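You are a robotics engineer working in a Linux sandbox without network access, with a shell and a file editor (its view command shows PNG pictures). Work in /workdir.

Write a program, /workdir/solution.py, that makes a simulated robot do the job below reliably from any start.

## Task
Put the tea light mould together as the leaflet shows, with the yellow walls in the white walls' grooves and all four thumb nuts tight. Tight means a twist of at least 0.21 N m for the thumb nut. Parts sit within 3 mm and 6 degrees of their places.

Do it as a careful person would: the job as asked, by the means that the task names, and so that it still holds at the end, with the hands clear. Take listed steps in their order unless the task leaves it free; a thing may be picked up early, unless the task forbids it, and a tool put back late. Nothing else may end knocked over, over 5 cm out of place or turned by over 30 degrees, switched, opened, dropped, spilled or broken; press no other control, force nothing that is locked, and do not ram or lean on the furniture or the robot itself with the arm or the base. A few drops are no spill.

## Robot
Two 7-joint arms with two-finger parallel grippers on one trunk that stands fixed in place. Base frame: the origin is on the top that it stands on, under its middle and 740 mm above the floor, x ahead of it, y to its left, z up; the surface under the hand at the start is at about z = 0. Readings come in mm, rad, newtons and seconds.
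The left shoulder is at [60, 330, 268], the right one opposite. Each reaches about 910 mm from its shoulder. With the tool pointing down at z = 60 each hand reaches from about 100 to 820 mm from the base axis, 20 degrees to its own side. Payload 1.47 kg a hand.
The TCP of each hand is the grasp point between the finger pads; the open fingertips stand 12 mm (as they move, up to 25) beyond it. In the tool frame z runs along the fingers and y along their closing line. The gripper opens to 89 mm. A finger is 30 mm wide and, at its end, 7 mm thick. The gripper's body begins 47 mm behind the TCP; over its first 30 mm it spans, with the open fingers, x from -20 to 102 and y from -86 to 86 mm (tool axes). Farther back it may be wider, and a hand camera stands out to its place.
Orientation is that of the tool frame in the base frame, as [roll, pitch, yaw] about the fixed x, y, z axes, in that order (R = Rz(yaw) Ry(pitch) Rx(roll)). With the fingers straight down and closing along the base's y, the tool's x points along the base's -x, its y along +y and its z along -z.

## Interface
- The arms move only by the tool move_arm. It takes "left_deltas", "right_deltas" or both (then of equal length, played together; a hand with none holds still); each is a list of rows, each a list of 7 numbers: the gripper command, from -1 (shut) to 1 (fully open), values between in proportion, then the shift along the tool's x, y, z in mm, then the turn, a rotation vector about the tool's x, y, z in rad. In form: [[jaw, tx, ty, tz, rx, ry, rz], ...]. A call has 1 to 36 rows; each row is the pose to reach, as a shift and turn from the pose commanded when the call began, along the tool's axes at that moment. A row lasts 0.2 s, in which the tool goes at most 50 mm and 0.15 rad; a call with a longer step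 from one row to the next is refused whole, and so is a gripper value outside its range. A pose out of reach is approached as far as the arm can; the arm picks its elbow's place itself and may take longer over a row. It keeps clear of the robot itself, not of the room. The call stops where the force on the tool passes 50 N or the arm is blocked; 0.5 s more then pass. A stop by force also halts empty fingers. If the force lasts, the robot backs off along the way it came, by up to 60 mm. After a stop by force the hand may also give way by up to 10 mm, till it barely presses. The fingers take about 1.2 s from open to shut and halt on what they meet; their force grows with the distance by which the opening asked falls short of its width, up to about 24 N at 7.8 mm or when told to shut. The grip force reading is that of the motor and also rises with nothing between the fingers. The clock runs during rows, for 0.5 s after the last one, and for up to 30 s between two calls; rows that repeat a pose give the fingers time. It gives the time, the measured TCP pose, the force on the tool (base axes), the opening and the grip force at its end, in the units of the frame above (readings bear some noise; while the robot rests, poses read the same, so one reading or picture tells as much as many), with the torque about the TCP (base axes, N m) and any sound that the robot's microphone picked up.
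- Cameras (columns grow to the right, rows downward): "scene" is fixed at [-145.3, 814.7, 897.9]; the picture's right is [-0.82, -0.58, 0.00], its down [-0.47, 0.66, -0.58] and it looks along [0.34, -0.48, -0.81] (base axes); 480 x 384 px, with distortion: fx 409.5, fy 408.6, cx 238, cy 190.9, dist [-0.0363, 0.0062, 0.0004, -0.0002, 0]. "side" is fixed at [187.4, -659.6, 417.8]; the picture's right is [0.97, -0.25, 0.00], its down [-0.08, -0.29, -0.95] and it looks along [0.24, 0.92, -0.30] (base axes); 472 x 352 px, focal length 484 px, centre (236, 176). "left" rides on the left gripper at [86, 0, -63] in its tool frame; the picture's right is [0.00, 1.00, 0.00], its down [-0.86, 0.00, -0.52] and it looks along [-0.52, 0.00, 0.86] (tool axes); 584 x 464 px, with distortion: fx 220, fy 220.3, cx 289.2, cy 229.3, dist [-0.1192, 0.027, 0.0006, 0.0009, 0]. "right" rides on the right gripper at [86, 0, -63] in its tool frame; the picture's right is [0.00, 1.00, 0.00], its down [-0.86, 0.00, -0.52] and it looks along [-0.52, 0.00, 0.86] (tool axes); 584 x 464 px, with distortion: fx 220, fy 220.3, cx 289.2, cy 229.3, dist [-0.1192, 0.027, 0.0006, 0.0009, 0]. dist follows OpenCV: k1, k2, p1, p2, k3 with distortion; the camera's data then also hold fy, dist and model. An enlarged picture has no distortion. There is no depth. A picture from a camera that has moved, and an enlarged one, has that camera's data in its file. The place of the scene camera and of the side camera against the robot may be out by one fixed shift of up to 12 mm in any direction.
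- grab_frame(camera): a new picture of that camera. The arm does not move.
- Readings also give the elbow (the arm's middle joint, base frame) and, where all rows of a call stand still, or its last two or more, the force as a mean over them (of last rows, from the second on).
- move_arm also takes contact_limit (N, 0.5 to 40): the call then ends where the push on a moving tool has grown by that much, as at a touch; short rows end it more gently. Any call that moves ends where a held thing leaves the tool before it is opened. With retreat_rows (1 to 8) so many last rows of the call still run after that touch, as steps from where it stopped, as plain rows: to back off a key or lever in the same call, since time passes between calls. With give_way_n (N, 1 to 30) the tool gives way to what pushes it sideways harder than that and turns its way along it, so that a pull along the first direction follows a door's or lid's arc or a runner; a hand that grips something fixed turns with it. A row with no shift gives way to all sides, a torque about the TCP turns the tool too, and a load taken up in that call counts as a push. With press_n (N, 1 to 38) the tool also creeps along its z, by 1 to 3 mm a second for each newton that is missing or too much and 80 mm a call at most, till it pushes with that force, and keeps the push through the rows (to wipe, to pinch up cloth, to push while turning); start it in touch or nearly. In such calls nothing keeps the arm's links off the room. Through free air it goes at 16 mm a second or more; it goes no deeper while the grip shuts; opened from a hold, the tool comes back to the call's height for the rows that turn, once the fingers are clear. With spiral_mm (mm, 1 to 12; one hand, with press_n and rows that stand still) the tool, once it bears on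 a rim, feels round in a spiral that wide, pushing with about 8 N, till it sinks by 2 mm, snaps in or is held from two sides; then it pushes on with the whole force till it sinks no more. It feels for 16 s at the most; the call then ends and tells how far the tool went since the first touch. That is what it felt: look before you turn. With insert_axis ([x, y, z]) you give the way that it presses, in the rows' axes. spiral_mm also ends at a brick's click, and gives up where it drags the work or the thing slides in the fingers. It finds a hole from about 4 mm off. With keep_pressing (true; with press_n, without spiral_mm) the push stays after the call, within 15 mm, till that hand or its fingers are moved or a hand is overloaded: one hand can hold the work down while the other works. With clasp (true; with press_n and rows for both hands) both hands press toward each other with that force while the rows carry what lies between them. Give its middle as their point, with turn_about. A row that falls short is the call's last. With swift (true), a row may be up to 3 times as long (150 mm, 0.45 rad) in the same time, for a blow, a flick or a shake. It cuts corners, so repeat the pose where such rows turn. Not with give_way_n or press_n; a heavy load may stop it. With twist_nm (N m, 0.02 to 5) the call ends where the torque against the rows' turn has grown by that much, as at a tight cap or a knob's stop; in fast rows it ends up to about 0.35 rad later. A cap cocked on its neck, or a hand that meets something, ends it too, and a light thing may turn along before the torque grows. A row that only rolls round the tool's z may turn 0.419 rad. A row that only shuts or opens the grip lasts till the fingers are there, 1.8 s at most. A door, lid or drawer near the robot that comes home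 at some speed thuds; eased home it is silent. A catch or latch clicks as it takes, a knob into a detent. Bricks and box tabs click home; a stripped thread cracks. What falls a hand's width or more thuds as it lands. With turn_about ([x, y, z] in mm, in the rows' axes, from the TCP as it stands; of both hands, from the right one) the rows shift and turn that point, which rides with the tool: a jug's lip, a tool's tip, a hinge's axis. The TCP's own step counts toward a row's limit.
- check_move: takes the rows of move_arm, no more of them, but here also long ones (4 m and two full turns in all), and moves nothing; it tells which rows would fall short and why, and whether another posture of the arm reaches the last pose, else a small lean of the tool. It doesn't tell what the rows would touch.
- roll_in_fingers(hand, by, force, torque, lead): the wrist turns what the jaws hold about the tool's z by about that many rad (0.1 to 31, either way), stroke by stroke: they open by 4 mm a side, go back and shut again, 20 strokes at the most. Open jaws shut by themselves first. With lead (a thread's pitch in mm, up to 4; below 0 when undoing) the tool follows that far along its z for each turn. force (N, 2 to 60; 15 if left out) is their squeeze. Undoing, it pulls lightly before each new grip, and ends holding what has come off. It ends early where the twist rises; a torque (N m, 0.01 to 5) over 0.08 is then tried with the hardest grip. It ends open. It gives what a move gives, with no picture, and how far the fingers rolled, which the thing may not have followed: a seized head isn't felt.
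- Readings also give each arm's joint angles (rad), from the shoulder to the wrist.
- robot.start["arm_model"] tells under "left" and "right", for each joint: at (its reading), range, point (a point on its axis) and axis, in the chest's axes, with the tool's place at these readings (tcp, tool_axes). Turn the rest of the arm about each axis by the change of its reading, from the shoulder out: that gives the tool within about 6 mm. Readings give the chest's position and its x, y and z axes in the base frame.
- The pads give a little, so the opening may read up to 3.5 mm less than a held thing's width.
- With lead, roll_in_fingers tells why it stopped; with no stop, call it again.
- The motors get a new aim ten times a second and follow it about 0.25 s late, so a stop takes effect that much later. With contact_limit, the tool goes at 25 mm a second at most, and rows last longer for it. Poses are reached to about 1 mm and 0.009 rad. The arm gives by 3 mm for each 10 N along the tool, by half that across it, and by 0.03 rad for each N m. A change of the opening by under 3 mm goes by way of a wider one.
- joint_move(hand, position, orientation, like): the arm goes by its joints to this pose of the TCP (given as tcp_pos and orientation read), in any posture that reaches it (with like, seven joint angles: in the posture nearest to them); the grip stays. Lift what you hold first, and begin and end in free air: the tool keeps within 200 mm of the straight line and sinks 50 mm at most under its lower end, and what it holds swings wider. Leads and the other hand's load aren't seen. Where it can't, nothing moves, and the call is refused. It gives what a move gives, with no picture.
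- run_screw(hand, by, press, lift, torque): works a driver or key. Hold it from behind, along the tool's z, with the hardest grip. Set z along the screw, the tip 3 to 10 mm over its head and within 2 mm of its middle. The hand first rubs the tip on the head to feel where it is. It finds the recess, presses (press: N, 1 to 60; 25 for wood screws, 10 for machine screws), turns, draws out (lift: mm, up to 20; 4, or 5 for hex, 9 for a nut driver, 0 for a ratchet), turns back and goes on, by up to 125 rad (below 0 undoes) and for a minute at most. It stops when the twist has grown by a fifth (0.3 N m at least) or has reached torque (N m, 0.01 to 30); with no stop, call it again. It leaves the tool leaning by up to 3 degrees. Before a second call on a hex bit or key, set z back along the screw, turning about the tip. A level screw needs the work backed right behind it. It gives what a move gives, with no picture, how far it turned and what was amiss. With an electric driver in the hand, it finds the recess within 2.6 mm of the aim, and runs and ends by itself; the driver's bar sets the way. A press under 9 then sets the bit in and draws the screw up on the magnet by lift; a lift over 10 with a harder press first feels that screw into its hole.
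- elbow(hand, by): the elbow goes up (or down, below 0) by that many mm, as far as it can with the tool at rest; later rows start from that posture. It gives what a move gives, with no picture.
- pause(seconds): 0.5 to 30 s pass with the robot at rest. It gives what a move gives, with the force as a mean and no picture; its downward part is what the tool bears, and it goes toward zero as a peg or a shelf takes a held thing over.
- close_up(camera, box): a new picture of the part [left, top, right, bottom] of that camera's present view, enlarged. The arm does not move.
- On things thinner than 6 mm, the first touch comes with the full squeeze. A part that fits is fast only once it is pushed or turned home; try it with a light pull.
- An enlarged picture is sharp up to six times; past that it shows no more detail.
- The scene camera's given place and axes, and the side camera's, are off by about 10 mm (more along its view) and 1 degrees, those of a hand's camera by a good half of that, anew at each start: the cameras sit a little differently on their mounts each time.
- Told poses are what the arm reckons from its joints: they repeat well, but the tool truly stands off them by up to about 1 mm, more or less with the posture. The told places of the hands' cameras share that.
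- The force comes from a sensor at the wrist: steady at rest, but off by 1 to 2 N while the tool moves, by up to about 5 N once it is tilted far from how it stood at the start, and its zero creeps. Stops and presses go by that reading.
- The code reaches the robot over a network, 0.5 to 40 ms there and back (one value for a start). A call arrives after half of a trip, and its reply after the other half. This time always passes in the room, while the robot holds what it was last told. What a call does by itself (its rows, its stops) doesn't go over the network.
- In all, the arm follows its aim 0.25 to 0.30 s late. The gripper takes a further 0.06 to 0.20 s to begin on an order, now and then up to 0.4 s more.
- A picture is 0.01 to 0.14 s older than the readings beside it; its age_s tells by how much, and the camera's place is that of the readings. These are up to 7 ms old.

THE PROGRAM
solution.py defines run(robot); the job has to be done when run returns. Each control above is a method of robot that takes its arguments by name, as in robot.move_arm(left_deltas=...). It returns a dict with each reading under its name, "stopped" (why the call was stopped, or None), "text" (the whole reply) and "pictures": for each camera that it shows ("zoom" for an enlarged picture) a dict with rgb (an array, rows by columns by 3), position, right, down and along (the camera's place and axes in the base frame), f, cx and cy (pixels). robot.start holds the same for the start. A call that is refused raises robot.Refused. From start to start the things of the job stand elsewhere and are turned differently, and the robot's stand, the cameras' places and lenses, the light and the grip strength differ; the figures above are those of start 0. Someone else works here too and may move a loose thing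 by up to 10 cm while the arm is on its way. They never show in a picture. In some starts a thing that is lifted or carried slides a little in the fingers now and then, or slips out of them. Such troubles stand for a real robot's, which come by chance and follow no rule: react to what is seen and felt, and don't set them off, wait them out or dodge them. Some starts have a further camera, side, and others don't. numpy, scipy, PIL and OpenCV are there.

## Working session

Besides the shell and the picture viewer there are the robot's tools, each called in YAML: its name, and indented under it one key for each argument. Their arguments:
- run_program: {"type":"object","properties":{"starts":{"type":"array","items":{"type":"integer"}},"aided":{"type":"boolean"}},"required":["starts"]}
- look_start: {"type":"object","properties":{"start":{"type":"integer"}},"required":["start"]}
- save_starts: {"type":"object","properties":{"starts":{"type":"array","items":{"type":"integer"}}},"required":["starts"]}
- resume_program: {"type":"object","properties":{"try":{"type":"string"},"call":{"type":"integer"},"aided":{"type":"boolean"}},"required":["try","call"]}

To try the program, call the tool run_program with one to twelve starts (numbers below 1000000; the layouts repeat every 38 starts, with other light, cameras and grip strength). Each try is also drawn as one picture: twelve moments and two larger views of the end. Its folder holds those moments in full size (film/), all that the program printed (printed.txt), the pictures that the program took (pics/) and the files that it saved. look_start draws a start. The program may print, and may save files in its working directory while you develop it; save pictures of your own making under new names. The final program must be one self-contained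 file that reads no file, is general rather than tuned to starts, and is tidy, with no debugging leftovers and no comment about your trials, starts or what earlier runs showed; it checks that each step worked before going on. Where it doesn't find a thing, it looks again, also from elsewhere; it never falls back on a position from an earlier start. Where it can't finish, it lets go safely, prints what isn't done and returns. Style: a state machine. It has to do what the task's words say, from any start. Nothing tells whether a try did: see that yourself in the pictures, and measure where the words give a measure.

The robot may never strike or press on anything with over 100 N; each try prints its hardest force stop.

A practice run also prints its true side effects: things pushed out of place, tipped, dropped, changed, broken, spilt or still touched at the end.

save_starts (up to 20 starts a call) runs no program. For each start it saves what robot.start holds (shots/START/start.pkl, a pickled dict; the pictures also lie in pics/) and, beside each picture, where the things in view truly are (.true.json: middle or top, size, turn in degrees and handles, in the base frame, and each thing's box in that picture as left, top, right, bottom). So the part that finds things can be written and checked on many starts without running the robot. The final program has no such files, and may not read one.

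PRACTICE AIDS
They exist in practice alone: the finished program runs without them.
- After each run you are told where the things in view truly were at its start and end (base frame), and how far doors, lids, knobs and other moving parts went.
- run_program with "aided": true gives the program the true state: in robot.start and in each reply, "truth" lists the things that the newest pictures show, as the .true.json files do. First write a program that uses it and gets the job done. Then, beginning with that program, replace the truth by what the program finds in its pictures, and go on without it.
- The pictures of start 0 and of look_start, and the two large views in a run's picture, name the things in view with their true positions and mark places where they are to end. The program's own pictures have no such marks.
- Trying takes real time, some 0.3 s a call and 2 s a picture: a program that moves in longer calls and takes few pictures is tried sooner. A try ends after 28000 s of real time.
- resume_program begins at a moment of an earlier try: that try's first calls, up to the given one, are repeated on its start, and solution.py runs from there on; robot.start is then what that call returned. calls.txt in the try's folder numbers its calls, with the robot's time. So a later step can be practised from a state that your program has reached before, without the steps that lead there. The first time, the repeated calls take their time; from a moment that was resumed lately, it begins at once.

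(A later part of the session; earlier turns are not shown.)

```bash
cd /workdir; cat src/c_vision.py
```

```text
# ----------------------------------------------------------------------------
# Pictures
# ----------------------------------------------------------------------------

def ramp(values, low, high):
    return np.clip((values - low) / (high - low), 0, 1)


def log_colour(rgb):
    """Redness, blueness (both against green) and brightness; exposure changes only the last."""
    logs = np.log(rgb + 6.0)
    return np.dstack([logs[..., 0] - logs[..., 1], logs[..., 2] - logs[..., 1], logs.mean(axis=2)])


def table_colour(rgb):
    colour = log_colour(cv2.GaussianBlur(rgb.astype(np.float32), (0, 0), 1.5)).reshape(-1, 3)
    green = (colour[:, 0] < -0.08) & (colour[:, 1] < -0.08) & (colour[:, 1] > -0.45)
    return np.median(colour[green] if green.any() else colour, axis=0)


def camera_pose(picture):
    axes = np.column_stack([picture["right"], picture["down"], picture["along"]])
    return frame(Rotation.from_matrix(axes).as_matrix(), picture["position"])


class Lens:
    def __init__(self, picture):
        self.size = np.array(picture["rgb"].shape[1::-1])
        self.focal = np.array([picture["f"], picture.get("fy", picture["f"])])
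        self.centre = np.array([picture["cx"], picture["cy"]]) - 0.5
        self.distortion = picture.get("dist")

    def pixels(self, points):
        """Where points of the camera frame appear."""
        flat = points[..., :2] / np.maximum(points[..., 2:], 1.0)
        if self.distortion is not None:
            k1, k2, p1, p2, _ = self.distortion
            x, y = flat[..., 0], flat[..., 1]
            r2 = x * x + y * y
            radial = 1 + k1 * r2 + k2 * r2 * r2
            flat = np.stack([x * radial + 2 * p1 * x * y + p2 * (r2 + 2 * x * x),
                             y * radial + p1 * (r2 + 2 * y * y) + 2 * p2 * x * y], axis=-1)
        return flat * self.focal + self.centre

    def rays(self, stride):
        """Directions in the camera frame, with z = 1, through a grid of pixels."""
        pixels = np.dstack(np.meshgrid(*(np.arange(0.0, n, stride) for n in self.size)))
        rays = np.dstack([(pixels - self.centre) / self.focal, np.ones(pixels.shape[:2])])
        for _ in range(8):
            rays[..., :2] -= 0.7 * (self.pixels(rays) - pixels) / self.focal
        return rays

    def shows(self, points, border=2):
        pixels = self.pixels(points)
        return (points[..., 2] > 20) & ((pixels > border) & (pixels < self.size - 1 - border)).all(axis=-1)


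def sample(image, pixels):
    pixels = np.clip(pixels, -1e4, 1e4).astype(np.float32)
    return cv2.remap(image, pixels[..., 0], pixels[..., 1], cv2.INTER_LINEAR, borderMode=cv2.BORDER_REPLICATE)


class View(Lens):
    """A picture from a hand's camera, with the pose and opening of that hand."""

    def __init__(self, picture, hand):
        super().__init__(picture)
        self.hand = hand
        self.tool = frame(camera_pose(picture)[:3, :3] @ hand.told_mount[:3, :3].T, hand.tool[:3, 3])
        self.fingers = gripper(round(hand.opening), False)
        self.rgb = cv2.GaussianBlur(picture["rgb"].astype(np.float32), (0, 0), 0.7)
        self._tints = {}

    @property
    def camera(self):
        return self.tool @ self.hand.mount

    def blockers(self, things, margin=1.5):
        return [(self.fingers, self.tool, 2.0 if self.hand.calibrated else 7.0)] + [(*t, margin) for t in things]

    def sees(self, points, things):
        camera = self.camera
        seen = self.shows(apply(inverse(camera), points))
        for shape, pose, margin in self.blockers(things):
            seen[seen] = ~shape.hides(pose, camera[:3, 3], points[seen], margin)
        return seen

    def background(self, things, tint, stride, far=1500.0):
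        """Small pictures of the known things: their depth, and where they could be taken for the tint."""
        camera, rays = self.camera, self.rays(stride)
        ends = apply(camera, far * rays.reshape(-1, 3))
        depth, alike = np.ones(len(ends)), np.zeros(len(ends), bool)
        for shape, pose, margin in self.blockers(things, 1.0):
            hits = shape.first_hit(pose, camera[:3, 3], ends, margin)
            alike = np.where(hits < depth, tint in shape.tints, alike)
            depth = np.minimum(depth, hits)
        return far * depth.reshape(rays.shape[:2]), alike.reshape(rays.shape[:2])

    def values(self, image, points):
        return sample(image, self.pixels(apply(inverse(self.camera), points))[None])[0]

    def colour(self):
        return (log_colour(cv2.GaussianBlur(self.rgb, (0, 0), 0.6)) - self.hand.table_colour).astype(np.float32)

    def tint(self, which):
        """How well each pixel agrees with the tint, from 0 to 1."""
        if which not in self._tints:
            red, blue, light = cv2.split(self.colour)
            grey = ramp(red, 0.05, 0.12) * ramp(red, 0.42, 0.32) * ramp(blue, -0.08, 0.0) * ramp(blue, 0.42, 0.3)
            self._tints[which] = {
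                BLUE: lambda: ramp(blue, 0.25, 0.42) * ramp(red, 0.25, 0.1),
                PINK: lambda: ramp(red, 0.36, 0.56) * ramp(blue, 0.0, 0.2),
                YELLOW: lambda: ramp(blue, -0.3, -0.6),
                PALE: lambda: grey * ramp(light, -0.5, -0.1),
                METAL: lambda: grey * ramp(light, -0.7, -0.3),
                DARK: lambda: ramp(light, -0.05, -0.35) * ramp(red + blue, 0.05, 0.17) * ramp(blue, 0.45, 0.3),
                NOT_TABLE: lambda: np.maximum(ramp(np.hypot(red, blue), 0.1, 0.2), ramp(light, 0.55, 0.8)),
                HOLE: lambda: light * 3,
            }[which]().astype(np.float32)
        return self._tints[which]


# ----------------------------------------------------------------------------
# Fitting a shape to the edges in pictures
# ----------------------------------------------------------------------------

class EdgeMatches:
    """For each visible edge point of a shape, the few likeliest picture edges across it."""

    def __init__(self, view, shape, camera, pose, things, reach, only):
        points, tangents, outward, tints, outline = shape.visible_edges(
            pose, camera[:3, 3], view.blockers(things))
        seen_as = inverse(camera) @ pose
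        keep = view.shows(apply(seen_as, points), 4)
        if only is not None:
            keep &= np.isin(tints, only) & outline
        self.view, self.points, self.count = view, points[keep], int(keep.sum())
        if not self.count:
            return
        tints, self.outline = tints[keep], outline[keep]
        self.tints = tints
        self.pixels = view.pixels(apply(seen_as, self.points))
        along = unit(view.pixels(apply(seen_as, self.points + 0.1 * tangents[keep])) - self.pixels)
        self.across = np.c_[along[:, 1], -along[:, 0]]
        outside = view.pixels(apply(seen_as, self.points + 0.1 * outward[keep])) - self.pixels
        self.across *= np.where(np.sum(self.across * outside, axis=1) < 0, -1, 1)[:, None]
        self.scale = view.focal[0] / apply(seen_as, self.points)[:, 2]
        self._find_edges(along, tints, reach)

    def _find_edges(self, along, tints, reach, choices=4, flank=3):
        span = int(min(reach * self.scale.max(), 120)) + flank + 3
        steps = np.arange(-span, span + 1.0)
        grid = self.pixels[:, None] + steps[None, :, None] * self.across[:, None]
        slides = [k * along[:, None] for k in (-2, -1, 0, 1, 2)]
        profile = np.mean([sample(self.view.rgb, grid + slide) for slide in slides], axis=0)
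        slope = np.linalg.norm(np.gradient(profile, axis=1), axis=2)
        contrast = slope / (profile.mean(axis=2) + 25)
        tinted = np.zeros(slope.shape)
        for tint in set(tints):
            tinted[tints == tint] = sample(self.view.tint(tint), grid[tints == tint])
        inner, outer = np.roll(tinted, flank, axis=1), np.roll(tinted, -flank, axis=1)
        agrees = np.where(self.outline[:, None], np.maximum(inner - outer, 0.45 * np.minimum(inner, outer)),
                          0.7 * np.minimum(inner, outer))
        agrees = np.where((tints == HOLE)[:, None], inner - outer, agrees)
        before, after = np.roll(slope, 1, axis=1), np.roll(slope, -1, axis=1)
        usable = (slope > before) & (slope >= after) & (abs(steps) <= span - flank)
        usable &= ((grid > 1) & (grid < self.view.size - 2)).all(axis=2)
        weight = usable * (0.08 + 0.92 * np.clip(agrees, 0, 1)) * contrast ** 2 / (contrast ** 2 + 0.022 ** 2)
        where = steps + 0.5 * (before - after) / np.minimum(before - 2 * slope + after, -1e-6)
        best = np.argsort(-weight, axis=1)[:, :choices]
        self.weights = np.take_along_axis(weight, best, axis=1)
        self.offsets = np.take_along_axis(where, best, axis=1) / self.scale[:, None]

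    def moved(self, camera, pose):
        """How far each point has moved across its edge under other poses, in mm."""
        pixels = self.view.pixels(apply(inverse(camera) @ pose, self.points))
        return np.sum((pixels - self.pixels) * self.across, axis=1) / self.scale


class Fit:
    """Finds the parameters with which `model(parameters, view)` -> (camera, pose) explains the edges.

    `spread` is how far each parameter is expected to be off, and `reach` how far (mm) an edge may be.
    """

    def __init__(self, views, shape, model, spread, reach, things=(), only=None, explore=True):
        self.spread = np.asarray(spread, float)
        self.parameters = np.zeros(len(spread))
        self.support, self.score, self.merit, self.count = 0.0, 0.0, 0.0, 0
        for stage in range(3):
            self.matches = [EdgeMatches(v, shape, *model(self.parameters, v), things, reach, only) for v in views]
            self.matches = [m for m in self.matches if m.count]
            if sum(m.count for m in self.matches) < 10:
                return
            self._improve(model, reach, explore and stage < 2 and reach > 1.5)
            reach = max(reach / 3, 1.0)

    def _improve(self, model, reach, explore):
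        offsets = np.vstack([m.offsets for m in self.matches])
        weights = np.vstack([m.weights for m in self.matches])
        finest = np.maximum(0.3, 0.7 / np.concatenate([m.scale for m in self.matches]))[:, None]
        probes = np.diag(self.spread) * 0.01
        slopes = np.array([np.concatenate([m.moved(*model(self.parameters + probe, m.view)) for m in self.matches])
                           for probe in probes]).T / 0.01
        start, step = self.parameters / self.spread, np.zeros(len(self.spread))

        def agreement(steps, width):
            misses = offsets - (steps @ slopes.T)[..., None]
            return weights * np.exp(-0.5 * (misses / np.maximum(width, finest)) ** 2), misses

        widths = [reach / 2, reach / 3, reach / 5, reach / 8]
        if explore:
            rng = np.random.default_rng(0)
            size = min(1.0, reach / np.abs(slopes).mean(axis=0).max() / 2)
            for shrink in (1.0, 0.5, 0.25):
                trials = step + size * shrink * np.vstack([0 * step, rng.normal(size=(300, len(step)))])
                scores = agreement(trials, reach * shrink / 5)[0].max(axis=2).mean(axis=1)
                step = trials[np.argmax(scores - 0.004 * np.sum((start + trials) ** 2, axis=1))]
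            widths = [reach / 10]
        rows = np.arange(len(offsets))
        for width in 2 * widths[:1] + widths + 4 * [0.0]:
            fits, misses = agreement(step, width)
            best = fits.argmax(axis=1)
            trust = fits[rows, best] / (1.5 * finest[:, 0]) ** 2
            normal = slopes.T @ (slopes * trust[:, None]) + np.eye(len(step))
            step = step + np.linalg.solve(normal, slopes.T @ (trust * misses[rows, best]) - start - step)
        self.parameters = self.parameters + step * self.spread
        found = agreement(step, 1.7 * finest)[0].max(axis=1)
        telling = np.concatenate([m.outline for m in self.matches])
        self.count, self.score = int(telling.sum()), float(found.mean())
        self.support = float(np.mean(found[telling] > 0.15)) if self.count else 0.0
        self.merit = self.score * math.sqrt(self.count)


def fit_pose(views, shape, pose, spread, reach, things=(), axes=None, only=None):
    """Refines a pose; `spread` is for shifts and turns about `axes` (the base's if left out)."""
    pivot = frame(None if axes is None else axes[:3, :3], pose[:3, 3])
    rest = inverse(pivot) @ pose
    fit = Fit(views, shape, lambda x, view: (view.camera, pivot @ nudge(x) @ rest), spread, reach, things, only)
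    fit.pose = pivot @ nudge(fit.parameters) @ rest
    return fit


def tint_share(views, kind, pose, things):
    """How much of the part's middle shows its tint, and how much of it is in sight at all."""
    middle = kind.edges[:, :3].mean(axis=0)
    inner = kind.edges[::max(1, len(kind.edges) // 40), :3] - middle
    points = apply(pose, middle + np.vstack([0.8 * inner, 0.6 * inner]))
    shares, sight = [], 0.0
    for view in views:
        seen = view.sees(points, things)
        if seen.any():
            shares.append(view.values(view.tint(kind.tint), points[seen]))
            sight = max(sight, seen.mean())
    return (float(np.concatenate(shares).mean()), sight) if shares else (0.0, 0.0)


def lies_flipped(views, kind, pose, things):
    """Whether the marks show the part to be the other way round."""
    verdict = 0.0
    for view, mark, (sign, place) in itertools.product(views, kind.marks, ((-1, pose), (1, pose @ kind.flip))):
        eye, count = view.camera[:3, 3], len(mark.points)
        points = apply(place, np.vstack([mark.points, mark.plain]))
        sight = eye - points[0]
        square_on = unit(sight) @ place[:3, :3] @ mark.facing
        seen = view.sees(points, things) & ~kind.shape.hides(place, eye, points, -0.8)
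        if square_on > 0.25 and seen[:count].mean() > 0.6 and seen[count:].mean() > 0.4:
            colours = view.values(view.colour, points)
            contrast = np.abs(colours[:count][seen[:count]].mean(axis=0)
                              - np.median(colours[count:][seen[count:]], axis=0)) @ mark.channels
            verdict += sign * (contrast - 0.2) * square_on * view.focal[0] / np.linalg.norm(sight)
    return verdict > 0


# ----------------------------------------------------------------------------
# Searching the table for a flat outline at a known height
# ----------------------------------------------------------------------------

NO_EDGE = (0.3, 0.0, 0.3)       # the edge tensor that is assumed where no camera sees the table


class Pattern:
    """Points that should show a tint, points that should not, and edge points with their normals."""

    def __init__(self, tint, height, inside, outside, edges, normals, yaws):
        self.tint, self.height, self.yaws = tint, height, yaws
        self.inside, self.outside, self.edges, self.normals = map(np.array, (inside, outside, edges, normals))

    @classmethod
    def of_outline(cls, outline, tint, height):
        ahead = np.roll(outline, -1, axis=0)
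        edges, normals = [], []
        for a, b in zip(outline, ahead):
            count = 1 if len(outline) > 4 else int(np.clip(np.linalg.norm(b - a) / 7, 4, 9))
            edges += [a + (b - a) * part for part in (np.arange(count) + 0.5) / count]
            normals += [unit(np.array([b[1] - a[1], a[0] - b[0]]))] * count
        edges, normals = np.array(edges), np.array(normals)
        extent = outline.max(axis=0)
        inside = edges * (1 - np.minimum(5, 0.45 * extent) / extent)
        turns = 1 if len(outline) > 4 else int(np.clip(extent[0], 30, 90))
        return cls(tint, height, inside, edges + 6 * normals, edges, normals, np.arange(turns) * math.pi / turns)


class TopMap:
    """The pictures of several views, laid over each other on a level plane."""

    def __init__(self, views, height, tint, things, area, cell=2.0):
        self.corner, self.cell = np.array(area[0], float), cell
        counts = (np.ceil((np.array(area[1]) - self.corner) / cell / 3) * 3).astype(int)
        x, y = np.meshgrid(*(self.corner[k] + cell * np.arange(counts[k]) for k in (0, 1)))
        plane = np.dstack([x, y, np.full(x.shape, height)])
        coarse = plane[1::3, 1::3]
        total, self.fill, self.tensor = np.zeros(x.shape), np.zeros(x.shape), np.zeros((*x.shape, 3))
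        for view in views:
            seen = view.sees(coarse.reshape(-1, 3), things).reshape(coarse.shape[:2])
            points = apply(inverse(view.camera), plane)
            steepness = (view.camera[2, 3] - height) / np.linalg.norm(points, axis=2)
            weight = np.kron(seen, np.ones((3, 3))) * steepness ** 4
            pixels = view.pixels(points)
            rgb = sample(view.rgb, pixels)
            gx, gy = (cv2.Sobel(rgb, -1, *order) / (8 * (rgb.mean(axis=2, keepdims=True) + 25))
                      for order in ((1, 0), (0, 1)))
            tensor = np.dstack([(gx * gx).sum(axis=2), (gx * gy).sum(axis=2), (gy * gy).sum(axis=2)])
            tensor /= tensor[..., :1] + tensor[..., 2:] + 0.07 ** 2
            self.tensor += tensor * weight[..., None]
            self.fill += sample(view.tint(tint), pixels) * weight
            total += weight
        self.seen = total > 0.02
        self.fill = np.where(self.seen, self.fill / np.maximum(total, 1e-6), 0.5)
        self.tensor = np.where(self.seen[..., None], self.tensor / np.maximum(total, 1e-6)[..., None], NO_EDGE)

    def matches(self, pattern, limit, spacing):
        """The best placings of the pattern, as upright poses at height zero."""
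        pad = int(np.linalg.norm(pattern.outside, axis=1).max() / self.cell) + 2
        fill = np.pad(self.fill, pad, constant_values=0.5)
        tensor = np.dstack([np.pad(self.tensor[..., k], pad, constant_values=v) for k, v in enumerate(NO_EDGE)])
        width, fill, tensor = fill.shape[1], fill.ravel(), tensor.reshape(-1, 3)
        tinted = cv2.dilate((self.seen & (self.fill > 0.6)).astype(np.uint8), np.ones((5, 5)))
        centres = np.flatnonzero(np.pad(tinted, pad))
        found = []
        for yaw in pattern.yaws:
            turn = upright(0, 0, 0, yaw)[:2, :2].T
            inner, outer, edges = (np.rint(points @ turn / self.cell).astype(int) @ (1, width)
                                   for points in (pattern.inside, pattern.outside, pattern.edges))
            spots = centres[fill[centres[:, None] + inner[::4]].mean(axis=1) > 0.5]
            spots = spots[fill[spots[:, None] + outer[::3]].mean(axis=1) < 0.85]
            inside, outside = (fill[spots[:, None] + offsets].mean(axis=1) for offsets in (inner, outer))
            likely = (inside > 0.55) & (outside < 0.8)
            spots, score = spots[likely], (inside * (1 - 0.7 * outside))[likely]
            nx, ny = (pattern.normals @ turn).T
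            score *= np.einsum("ijk,jk->i", tensor[spots[:, None] + edges], np.c_[nx * nx, 2 * nx * ny, ny * ny])
            score /= len(edges)
            places = (np.c_[spots % width, spots // width] - pad) * self.cell + self.corner
            found.append(np.c_[places, np.full(len(spots), yaw), score][score > 0.12])
        found, poses = np.vstack(found), []
        while len(found) and len(poses) < limit:
            x, y, yaw, _ = found[found[:, 3].argmax()]
            poses.append(upright(x, y, 0, yaw))
            local = (found[:, :2] - (x, y)) @ poses[-1][:2, :2]
            found = found[(np.abs(local) > spacing).any(axis=1)]
        return poses


# ----------------------------------------------------------------------------
# Searching the space round a spot for a part that may lie any way up
# ----------------------------------------------------------------------------

class TintedSpace:
    """For each cell of space, how well the views that see it agree on a tint."""

    CELL, RADIUS, HEIGHT, STRIDE = 3.0, 240.0, 135.0, 2

    def __init__(self, views, tint, things, spot):
        self.corner = np.r_[spot[:2, 3] - self.RADIUS, -self.CELL + 1]
        counts = (np.array([2 * self.RADIUS, 2 * self.RADIUS, self.HEIGHT]) / self.CELL).astype(int)
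        cells = self.corner + self.CELL * np.indices(counts).reshape(3, -1, counts[2]).transpose(1, 2, 0)
        total, fill = np.zeros(cells.shape[:2]), np.zeros(cells.shape[:2])
        for view in views:
            depth, alike = view.background(things, tint, self.STRIDE)
            points = apply(inverse(view.camera), cells)
            pixels = view.pixels(points)
            column, row = np.clip(np.rint(pixels / self.STRIDE), 0, np.flip(depth.shape) - 1).astype(int).T
            seen = view.shows(points) & (points[..., 2] < depth[row, column].T)
            fill += seen * sample(view.tint(tint), pixels) * np.where(alike[row, column].T, 0.75, 1.0)
            total += seen
        self.fill = np.zeros(counts)
        self.fill[1:-1, 1:-1, 1:-1] = ((fill / np.maximum(total, 2)) ** 2).reshape(counts)[1:-1, 1:-1, 1:-1]

    def at(self, points):
        cells = np.clip(np.rint((points - self.corner) / self.CELL), 0, np.array(self.fill.shape) - 1).astype(int)
        return self.fill[cells[..., 0], cells[..., 1], cells[..., 2]]

    def matches(self, kind, limit):
        """Poses in which the part's edges lie just inside the tinted space, from an annealed random search."""
        rng, tinted = np.random.default_rng(0), np.argwhere(self.fill > 0.4)
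        if len(tinted) < 20:
            return []
        edges = kind.edges[rng.permutation(len(kind.edges))[:48]]
        outward = unit(edges[:, 6:9] + edges[:, 9:12])
        inner, outer = edges[:, :3] - 2.0 * outward, edges[:, :3] + 4.5 * outward

        def rate(turns, places):
            inside, outside = (self.at(points @ turns.transpose(0, 2, 1) + places[:, None]).mean(axis=1)
                               for points in (inner, outer))
            return inside - 0.5 * outside

        count = 40000
        places = self.corner + self.CELL * tinted[rng.integers(len(tinted), size=count)]
        lean = rng.normal(size=(count, 3)) * rng.choice((0.0, 0.15, 0.6), size=(count, 1))
        stances = Rotation.create_group("O")[rng.integers(24, size=count)]
        turns = (Rotation.from_rotvec(rng.uniform(0, 7, (count, 1)) * UP) * Rotation.from_rotvec(lean)
                 * stances).as_matrix()
        for keep, step in zip(np.geomspace(600, 80, 12).astype(int), np.geomspace(6, 0.8, 12)):
            scores = rate(turns, places)
            best = distinct(turns, places, scores, kind, keep, step)
            turns, places = np.repeat(turns[best], 25, axis=0), np.repeat(places[best], 25, axis=0)
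            moves = step * rng.normal(size=(len(places), 6)) * (np.arange(len(places)) % 25 > 0)[:, None]
            turns = turns @ Rotation.from_rotvec(moves[:, 3:] * turn_per_mm(kind)).as_matrix()
            places = places + 0.7 * moves[:, :3]
        scores = rate(turns, places)
        return [frame(turns[i], places[i]) for i in distinct(turns, places, scores, kind, limit, 7) if scores[i] > 0.2]


def turn_per_mm(kind):
    """The turns about the part's own axes that move its corners by a millimetre."""
    return 2 / np.sqrt(kind.size @ kind.size - kind.size ** 2)


def distinct(turns, places, scores, kind, limit, spacing):
    """The indices of the best placings, leaving out those that cover the same space as a better one."""
    order = np.argsort(-scores)[:20 * limit + 2000]
    spans = np.einsum("nij,j,nkj->nik", turns[order], kind.size / 2, turns[order]).reshape(-1, 9)
    keys, chosen = np.c_[places[order], 0.7 * spans], []
    while len(order) and len(chosen) < limit:
        chosen.append(order[0])
        apart = np.linalg.norm(keys - keys[0], axis=1) > spacing
        order, keys = order[apart], keys[apart]
    return chosen
```

```bash
cd /workdir; cat src/d_world.py; cat src/e_hand.py
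```

```text
# ----------------------------------------------------------------------------
# What is where
# ----------------------------------------------------------------------------

TABLE_AREA = ((-80, -720), (760, 900))
LYING = (4, 4, 0.4, 0.002, 0.002, 0.04)
IN_SEAT = (1.5, 1.5, 1.5, 0.02, 0.02, 0.02)


class Part:
    def __init__(self, kind, pose):
        self.kind, self.pose = kind, pose
        self.seat = None        # index into kind.seats, once it is on the mould
        self.on_plate = None    # its pose in the plate's frame there
        self.tight = False      # of a nut

    @property
    def upright(self):
        return self.pose[2, 2] > 0.999

    def lay(self, pose):
        """Sets the pose; a wall or bar is the same either way up."""
        self.pose = pose if self.kind.round or pose[2, 2] > 0 else pose @ turned(Y_AXIS, math.pi)


class World:
    def __init__(self, hands):
        self.robot_parts = [(TRUNK, np.eye(4))] + [(ARM_BASE, shift(*h.shoulder[:2])) for h in hands]
        self.scenery = []
        self.rest = []
        self.plate = None
        self.parts = []
        self.phantoms = []      # (kind, pose) of finds that a closer look did not bear out

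    def things(self, *without):
        """Every known shape with its pose, but for the given parts or PLATE."""
        things = self.robot_parts + self.scenery + self.rest
        if self.plate is not None and PLATE not in without:
            things.append((PLATE, self.plate))
        return things + [(p.kind.shape, p.pose) for p in self.parts if p not in without]

    def clearance(self, movers, without=(), enough=20.0):
        things = self.things(*without)
        return min(separation(*mover, *thing, enough) for mover in movers for thing in things)

    def loose(self, kind=None):
        return [p for p in self.parts if p.seat is None and kind in (None, p.kind)]

    def seated(self, kind=None):
        return [p for p in self.parts if p.seat is not None and kind in (None, p.kind)]

    def open_seats(self, kind):
        taken = [p.seat for p in self.seated(kind)]
        return [i for i in range(len(kind.seats)) if i not in taken]

    def missing(self, kind):
        return len(kind.seats) - sum(p.kind is kind for p in self.parts)

    def forget(self, part):
        if part in self.parts:
            self.parts.remove(part)

    def lies_on_mould(self, part):
        points = apply(inverse(self.plate) @ part.pose, part.kind.shape.skin)
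        return (np.abs(points[:, :2]) < (120, 62)).all(axis=1).any()

    def nearest_views(self, views, pose, count=2):
        views = [v for v in views if v.sees(pose[None, :3, 3] + UP * 60, []).all()] or views
        return sorted(views, key=lambda v: gap(v.camera, pose))[:count]

    # --- the plate and the scenery ---

    def move_plate(self, pose):
        self.plate = pose
        for part in self.seated():
            part.pose = pose @ part.on_plate

    def mould(self):
        """The plate with all that is seated on it, as one shape."""
        shape = Shape().add(PLATE, np.eye(4))
        for part in self.seated():
            shape.add(part.kind.shape, part.on_plate)
        return shape

    def track_plate(self, views, pose, reach, height_spread=0.7):
        """Moves the plate to where the views show it, within reach of the pose; False if they do not."""
        things = self.things(PLATE, *self.seated())
        spread = (reach / 2.5, reach / 2.5, height_spread, 0.003, 0.003, reach / 350)
        if reach > 4:
            pose = fit_pose(views, self.mould(), pose, spread, reach, things, only=COLOURED).pose
        on_it = [(part.kind.shape, pose @ part.on_plate) for part in self.seated()]
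        fit = fit_pose(views, PLATE, pose, np.minimum(spread, (1, 1, 0.7, 0.002, 0.002, 0.004)), 2.5, things + on_it)
        if fit.support < 0.6 or fit.count < 40:
            return False
        self.move_plate(fit.pose)
        return True

    def find_plate(self, views):
        if self.plate is not None and self.track_plate(self.nearest_views(views, self.plate, 4), self.plate, 8):
            return True
        things = self.robot_parts + self.scenery
        pattern = Pattern.of_outline(rectangle(232, 112), BLUE, MAT_TOP)
        poses = TopMap(views, MAT_TOP, BLUE, things, TABLE_AREA, 3.0).matches(pattern, 3, 40)
        if self.seated(LONG_WALL):
            pattern = Pattern.of_outline(LONG_WALL.outline, PALE, WALL_TOP)
            walls = TopMap(views, WALL_TOP, PALE, things, TABLE_AREA).matches(pattern, 6, (60, 12))
            poses += [wall @ shift(y=side * STUD_Y) for wall in walls for side in (1, -1)]
        for pose in poses:
            if self.plate is not None and abs(wrap(yaw_of(pose) - yaw_of(self.plate))) > math.pi / 2:
                pose = pose @ turned(UP, math.pi)
            if self.track_plate(self.nearest_views(views, pose, 1), pose, 10, 8.0):
                self.move_plate(upright(*self.plate[:2, 3], 0, yaw_of(self.plate)))
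                return True
        return False

    def find_scenery(self, views):
        """The standing leaflets and the clock face, which the hands have to keep clear of."""
        self.scenery = []
        foot = np.linspace(-200, 200, 15)
        ends = [(x, y) for x in (-6, 0, 6, 12) for y in (-226, 226)]
        leaflet = Pattern(PALE, 0.0, [(8, y) for y in foot], [(-8, y) for y in foot] + ends,
                          [(0, y) for y in foot], [(-1, 0)] * len(foot), np.arange(-24, 25) * 0.02)
        clock = Pattern.of_outline(polygon(110, 32), NOT_TABLE, 52.0)
        for shape, pattern, spacing in ((LEAFLET, leaflet, (12, 25)), (CLOCK, clock, 30)):
            top = TopMap(views, pattern.height, pattern.tint, self.things(), TABLE_AREA, 3.0)
            fits = [fit_pose(self.nearest_views(views, pose), shape, pose, (6, 12, 1, 0.003, 0.003, 0.015), 20,
                             self.things()) for pose in top.matches(pattern, 14 if shape is LEAFLET else 3, spacing)]
            for fit in sorted(fits, key=lambda f: -f.merit):
                new = all(separation(shape, fit.pose, *thing, 1.0) > 0 for thing in self.scenery)
                if new and fit.support > 0.7 and fit.score > 0.45 and fit.count > 25:
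                    self.scenery.append((shape, upright(*fit.pose[:2, 3], 0, yaw_of(fit.pose))))

    def note_rest(self):
        bars = [p for p in self.loose(BAR) if p.pose[2, 3] > REST_TOP]
        if not self.rest and len(bars) == 2 and gap(bars[0].pose, bars[1].pose) < 100:
            along = bars[1].pose[:2, 3] - bars[0].pose[:2, 3]
            self.rest = [(BAR_REST, upright(*(bars[0].pose[:2, 3] + along / 2), 0, math.atan2(along[0], -along[1])))]

    # --- the parts ---

    def fit_part(self, views, kind, pose, reach, part=None, free=False):
        """The fit of a part near the pose, or None where the pictures do not bear it out.

        Unless it is free, the part keeps its height and tilt.
        """
        things = self.things(part)
        for may_flip in (True, False):
            if free:
                fit = fit_pose(views, kind.shape, pose, 4 * np.r_[1, 1, 1, turn_per_mm(kind)], reach, things, pose)
            else:
                fit = fit_pose(views, kind.shape, pose, LYING, reach, things)
                fit.pose = upright(*fit.pose[:2, 3], pose[2, 3], fit.parameters[5]) @ frame(pose[:3, :3])
            if not (may_flip and fit.support > 0.4 and lies_flipped(views, kind, fit.pose, things)):
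                break
            pose = fit.pose @ kind.flip
            if not free:
                pose = raised(pose, kind.shape.bottom(fit.pose) - kind.shape.bottom(pose))
        share, _ = tint_share(views, kind, fit.pose, things)
        return fit if fit.support >= 0.6 and fit.count >= 14 and share >= 0.6 else None

    def standing_fits(self, views, kind, area):
        """Fits of parts that stand the right way up on the table or the rest."""
        fits = []
        for level in (REST_TOP, 0.0) if kind is BAR else (0.0,):
            pattern = Pattern.of_outline(kind.outline, kind.tint, level + kind.height)
            top = TopMap(views, pattern.height, kind.tint, self.things(), area)
            for pose in top.matches(pattern, self.missing(kind) + 4, (kind.length * 0.6, kind.width * 0.6)):
                fits.append(self.fit_part(self.nearest_views(views, pose), kind,
                                          raised(pose, level + kind.height / 2), 6))
        return [fit for fit in fits if fit]

    def fallen_fits(self, views, kind, spot, hints):
        """Fits of parts that lie in any way; one that is all but level is made so."""
        fits = []
        for pose in hints + TintedSpace(views, kind.tint, self.things(), spot).matches(kind, 8):
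            fit = self.fit_part(views, kind, pose, 6, free=True)
            level = fit and self.fit_part(views, kind, levelled(kind, fit.pose), 3)
            if level and level.score > 0.93 * fit.score:
                level.merit, fit = max(level.merit, 1.05 * fit.merit), level
            fits.append(fit)
        return [fit for fit in fits if fit and fit.support > 0.7]

    def adopt(self, kind, fits):
        """Takes the best of the fits for the missing parts of that kind."""
        for fit in sorted(fits, key=lambda f: -f.merit):
            refuted = sum(k is kind and gap(pose, fit.pose) < 8 for k, pose in self.phantoms) > 1
            inside = self.clearance([(Shape().block(*np.outer(kind.size, (-0.2, 0.2))), fit.pose)], [PLATE]) < -1
            if self.missing(kind) and not refuted and not inside:
                self.parts.append(Part(kind, fit.pose))
                self.parts[-1].lay(fit.pose)
                self.note_seat(self.parts[-1])

    def note_seat(self, part):
        """Counts a part as seated if it lies in an open seat, or a nut if it is on a stud."""
        kind = part.kind
        for seat in self.open_seats(kind):
            for turn in kind.turns:
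                place = kind.seats[seat] @ turned(UP, turn)
                off = inverse(self.plate @ place) @ part.pose
                on_stud = kind is NUT and np.linalg.norm(off[:2, 3]) < 3 and -3 < off[2, 3] < 10 and off[2, 2] > 0.96
                if on_stud or np.linalg.norm(off[:3, 3]) < 2.4 and np.linalg.norm(turn_of(off)) < 0.06 + 0.14 * kind.round:
                    part.seat, part.on_plate = seat, raised(place, off[2, 3] * on_stud)
                    part.pose = self.plate @ part.on_plate
                    return

    def confirm(self, views, part, strict=True):
        """True if the views show the part, False if they show that it is not so, else None.

        Unless strict, a loose part counts as gone only if its tint is gone too.
        """
        things = self.things(part)
        share, sight = tint_share(views, part.kind, part.pose, things)
        if sight < 0.4:
            return None
        if part.seat is None:
            fit = self.fit_part(views, part.kind, part.pose, 9, part)
            if fit:
                part.lay(fit.pose)
                return True
            return False if strict or share < 0.4 else None
        fit = fit_pose(views, part.kind.shape, part.pose, IN_SEAT, 4, things)
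        return bool(share > 0.5 and fit.support > 0.6 and np.linalg.norm(fit.parameters[:3]) < 2.8)

    def find_missing(self, views, spot):
        for kind in LEAFLET_ORDER:
            if self.missing(kind):
                hints = [fit.pose for fit in self.standing_fits(views, kind, (spot[:2, 3] - 260, spot[:2, 3] + 260))]
                if gap(spot, self.plate) < 200:
                    hints += [self.plate @ kind.seats[seat] for seat in self.open_seats(kind)]
                self.adopt(kind, self.fallen_fits(views, kind, spot, hints))

    def take_in(self, views, spot):
        """Brings the surroundings of a spot up to date; returns the places of parts that were gone."""
        self.find_missing(views, spot)
        topmost = max((LEAFLET_ORDER.index(part.kind) for part in self.seated()), default=0)
        exposed = self.loose() + self.seated(LEAFLET_ORDER[topmost])
        gone = [part for part in exposed if gap(part.pose, spot) < 190 and self.confirm(views, part) is False]
        for part in gone:
            self.forget(part)
        if gone:
            self.find_missing(views, spot)
        return [part.pose for part in gone]


def levelled(kind, pose):
    """The nearest pose in which the part rests on a face (or its side), on the table if it is close to it."""
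    up = pose[2, :3]
    axis = np.abs(up).argmax()
    own_up = unit(up * (1, 1, 0)) if kind.round and axis < 2 else np.eye(3)[axis] * np.sign(up[axis])
    pose = tilted(pose, pose[:3, :3] @ own_up, UP)
    bottom = kind.shape.bottom(pose)
    return raised(pose, -bottom) if abs(bottom) < 4 else pose


# ----------------------------------------------------------------------------
# An arm with its gripper and camera
# ----------------------------------------------------------------------------

FINGERS_DOWN = frame(np.diag([1.0, -1.0, -1.0]))
ROW_SHIFT, ROW_TURN, MAX_ROWS = 46.0, 0.138, 36


def tool_pose(x, y, z, yaw, lean=0.0):
    """Fingers down with the camera toward `yaw`; a positive lean swings them toward the camera."""
    return upright(x, y, z, yaw) @ FINGERS_DOWN @ nudge((0, 0, 0, 0, lean, 0))


def heading(tool):
    """The yaw of a tool pose, taken from its closing line."""
    return math.atan2(tool[0, 1], -tool[1, 1])


def between(a, b, part):
    step = inverse(a) @ b
    return a @ nudge(np.r_[step[:3, 3], turn_of(step)] * part)


def eased(count):
    """Fractions of a way for about that many rows, with half steps at both ends."""
    steps = np.r_[0.5, np.ones(count - 1), 0.5] if count > 1 else np.ones(1)
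    return np.cumsum(steps) / steps.sum()


class Hand:
    def __init__(self, robot, name):
        self.robot, self.name = robot, name
        model, picture = robot.start["arm_model"][name], robot.start["pictures"][name]
        self.shoulder = np.add(model["point"][0], robot.start["chest position"])
        self.side = math.copysign(1, self.shoulder[1])
        self.roll_sign = -math.copysign(1, np.dot(model["axis"][6], np.array(model["tool_axes"])[:, 2]))
        self.read(robot.start)
        self.aim = self.tool
        self.jaw = 2 * self.opening / FULL_OPENING - 1
        self.lens = Lens(picture)
        self.told_mount = inverse(self.tool) @ camera_pose(picture)
        self.mount, self.calibrated = self.told_mount, False
        self.table_colour = table_colour(picture["rgb"])

    def read(self, reply):
        turn = Rotation.from_euler("xyz", reply[self.name + "_orientation"]).as_matrix()
        self.tool = frame(turn, reply[self.name + "_tcp_pos"])
        self.opening = reply[self.name + "_width"]
        self.force = np.array(reply[self.name + "_force"])
        self.torque = np.array(reply[self.name + "_torque"])
        self.joints = reply[self.name + "_joint angles"]

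    def set_opening(self, opening):
        """Sets the opening that the next rows ask for."""
        self.jaw = float(np.clip(2 * opening / FULL_OPENING - 1, -1, 1))

    # --- reach ---

    def bearing(self, tool):
        return math.atan2(tool[1, 3] - self.shoulder[1], tool[0, 3] - self.shoulder[0])

    def roll(self, tool):
        """The tool's yaw against the arm's bearing: about the angle of the last joint."""
        return wrap(heading(tool) - self.bearing(tool))

    def present_roll(self):
        joint = self.roll_sign * self.joints[6]
        return joint + wrap(self.roll(self.aim) - joint)

    def stretch_strain(self, tool):
        """0 where the wrist is easy to place, more near the arm's limits, infinite beyond them."""
        wrist = tool[:3, 3] - WRIST_BACK * tool[:3, 2] - self.shoulder
        along = wrist @ tool[:3, 2]
        stretch = math.hypot(math.sqrt(wrist @ wrist - along ** 2) - WRIST_OFFSET, along)
        if not 100 < stretch < 643 or abs(self.bearing(tool)) > 2.6:
            return math.inf
        to_other_shoulder = np.linalg.norm(wrist[:2] + (0, 2 * self.shoulder[1]))
        return max(0, 160 - stretch) / 8 + max(0, stretch - 560) / 12 + max(0, 240 - to_other_shoulder) / 20

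    def strain(self, tool):
        roll = abs(self.roll(tool))
        return self.stretch_strain(tool) + (max(0, roll - 2.5) * 6 if roll < 3.0 else math.inf)

    def sweep(self, start, start_roll, goal, lift=0.0, round_shoulder=False):
        """Poses from start to goal that turn the tool the way round that the last joint allows."""
        ends = [start, goal]
        leans = [upright(0, 0, 0, -heading(t)) @ frame(t[:3, :3]) for t in ends]
        radii = [np.linalg.norm(t[:2, 3] - self.shoulder[:2]) for t in ends]

        def pose_at(part):
            mix = np.array([1 - part, part])
            place = shift(*mix @ [t[:3, 3] for t in ends])
            if round_shoulder:
                bearing = mix @ [self.bearing(t) for t in ends]
                place[:2, 3] = self.shoulder[:2] + mix @ radii * np.array([math.cos(bearing), math.sin(bearing)])
            place[2, 3] += lift * min(1.0, 4 * part, 4 * (1 - part))
            yaw = self.bearing(place) + mix @ (start_roll, self.roll(goal))
            return place @ upright(0, 0, 0, yaw) @ between(*leans, part)

        parts = np.linspace(0, 1, 41)
        fine = [pose_at(part) for part in parts]
        steps = [inverse(a) @ b for a, b in zip(fine, fine[1:])]
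        rows = np.r_[0, np.cumsum([max(np.linalg.norm(s[:3, 3]) / ROW_SHIFT, np.linalg.norm(turn_of(s)) / ROW_TURN,
                                       1e-6) for s in steps])]
        return [pose_at(np.interp(part * rows[-1], rows, parts)) for part in eased(math.ceil(rows[-1]))]

    def rows(self, poses, start=None):
        rows, back, turn = [], inverse(self.aim if start is None else start), np.zeros(3)
        for pose in poses:
            step = back @ pose
            options = [turn_of(step) + k * 2 * math.pi * unit(turn_of(step)) for k in (0, -1, 1)]
            turn = min(options, key=lambda option: np.linalg.norm(option - turn))
            rows.append([self.jaw, *map(float, step[:3, 3]), *map(float, turn)])
        return rows

    def can_follow(self, poses):
        try:
            reply = self.robot.check_move(**{self.name + "_deltas": self.rows(poses)})
        except self.robot.Refused:
            return False
        return "fall short" not in reply["text"]

    # --- motion ---

    def follow(self, poses, **options):
        """Goes through the poses; returns why the robot stopped, or None."""
        for first in range(0, len(poses), MAX_ROWS):
            leg = poses[first:first + MAX_ROWS]
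            reply = self.robot.move_arm(**{self.name + "_deltas": self.rows(leg)}, **options)
            self.update(reply, leg[-1])
            if reply["stopped"]:
                return reply["stopped"]
        return None

    def update(self, reply, asked=None):
        """Keeps `aim`, the pose that the robot was last commanded, in step with the readings."""
        self.read(reply)
        unloaded = self.tool
        if np.linalg.norm(self.force) > 5:
            unloaded = self.tool @ shift(*-(self.force @ self.tool[:3, :3]) * (0.15, 0.15, 0.3))
        miss = None if asked is None or reply["stopped"] else inverse(asked) @ unloaded
        if miss is not None and np.linalg.norm(miss[:3, 3]) < 2.5 and np.linalg.norm(turn_of(miss)) < 0.02:
            self.aim = between(asked, unloaded, 0.25)
        else:
            self.aim = unloaded

    def line(self, goal, step=ROW_SHIFT, hold=0, **options):
        way = inverse(self.aim) @ goal
        count = math.ceil(max(np.linalg.norm(way[:3, 3]) / step, np.linalg.norm(turn_of(way)) / ROW_TURN, 1e-6))
        return self.follow([between(self.aim, goal, part) for part in eased(count)] + [goal] * hold, **options)

    def grip(self, opening):
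        self.set_opening(opening)
        self.follow([self.aim])

    def press(self, force, **options):
        """Pushes straight down with that force; returns why the robot stopped, or None."""
        reply = self.robot.move_arm(**{self.name + "_deltas": self.rows([self.aim] * 4)}, press_n=force,
                                    insert_axis=(-UP @ self.aim[:3, :3]).tolist(), **options)
        self.update(reply)
        return reply["stopped"]

    def screw(self, by, torque, lead, calls=5):
        """Rolls what is between the fingers until something stops it; returns the angle and the reason."""
        rolled = 0.0
        for _ in range(calls):
            reply = self.robot.roll_in_fingers(hand=self.name, by=by, torque=torque, lead=lead)
            self.update(reply)
            self.set_opening(self.opening)
            rolled += reply["fingers rolled"]
            if reply["stopped"]:
                break
        return rolled, reply["stopped"]

    def pause(self, seconds=0.5):
        self.update(self.robot.pause(seconds=seconds), self.aim)

    # --- pictures ---

    def picture(self):
        return View(self.robot.grab_frame(camera=self.name)["pictures"][self.name], self)

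    def close_up(self, shape, pose, margin):
        """An enlarged picture of the place where the shape is expected."""
        points = apply(inverse(self.tool @ self.mount) @ pose, shape.skin)
        points = points[self.lens.shows(points)]
        if not len(points):
            return self.picture()
        pixels = self.lens.pixels(points)
        pad = margin * self.lens.focal[0] / np.median(points[:, 2])
        low, high = pixels.min(axis=0) - pad, pixels.max(axis=0) + pad
        half = np.maximum((high - low) / 2, self.lens.size / 12)
        box = np.r_[np.maximum((low + high) / 2 - half, 0), np.minimum((low + high) / 2 + half, self.lens.size)]
        return View(self.robot.close_up(camera=self.name, box=box.tolist())["pictures"]["zoom"], self)
```

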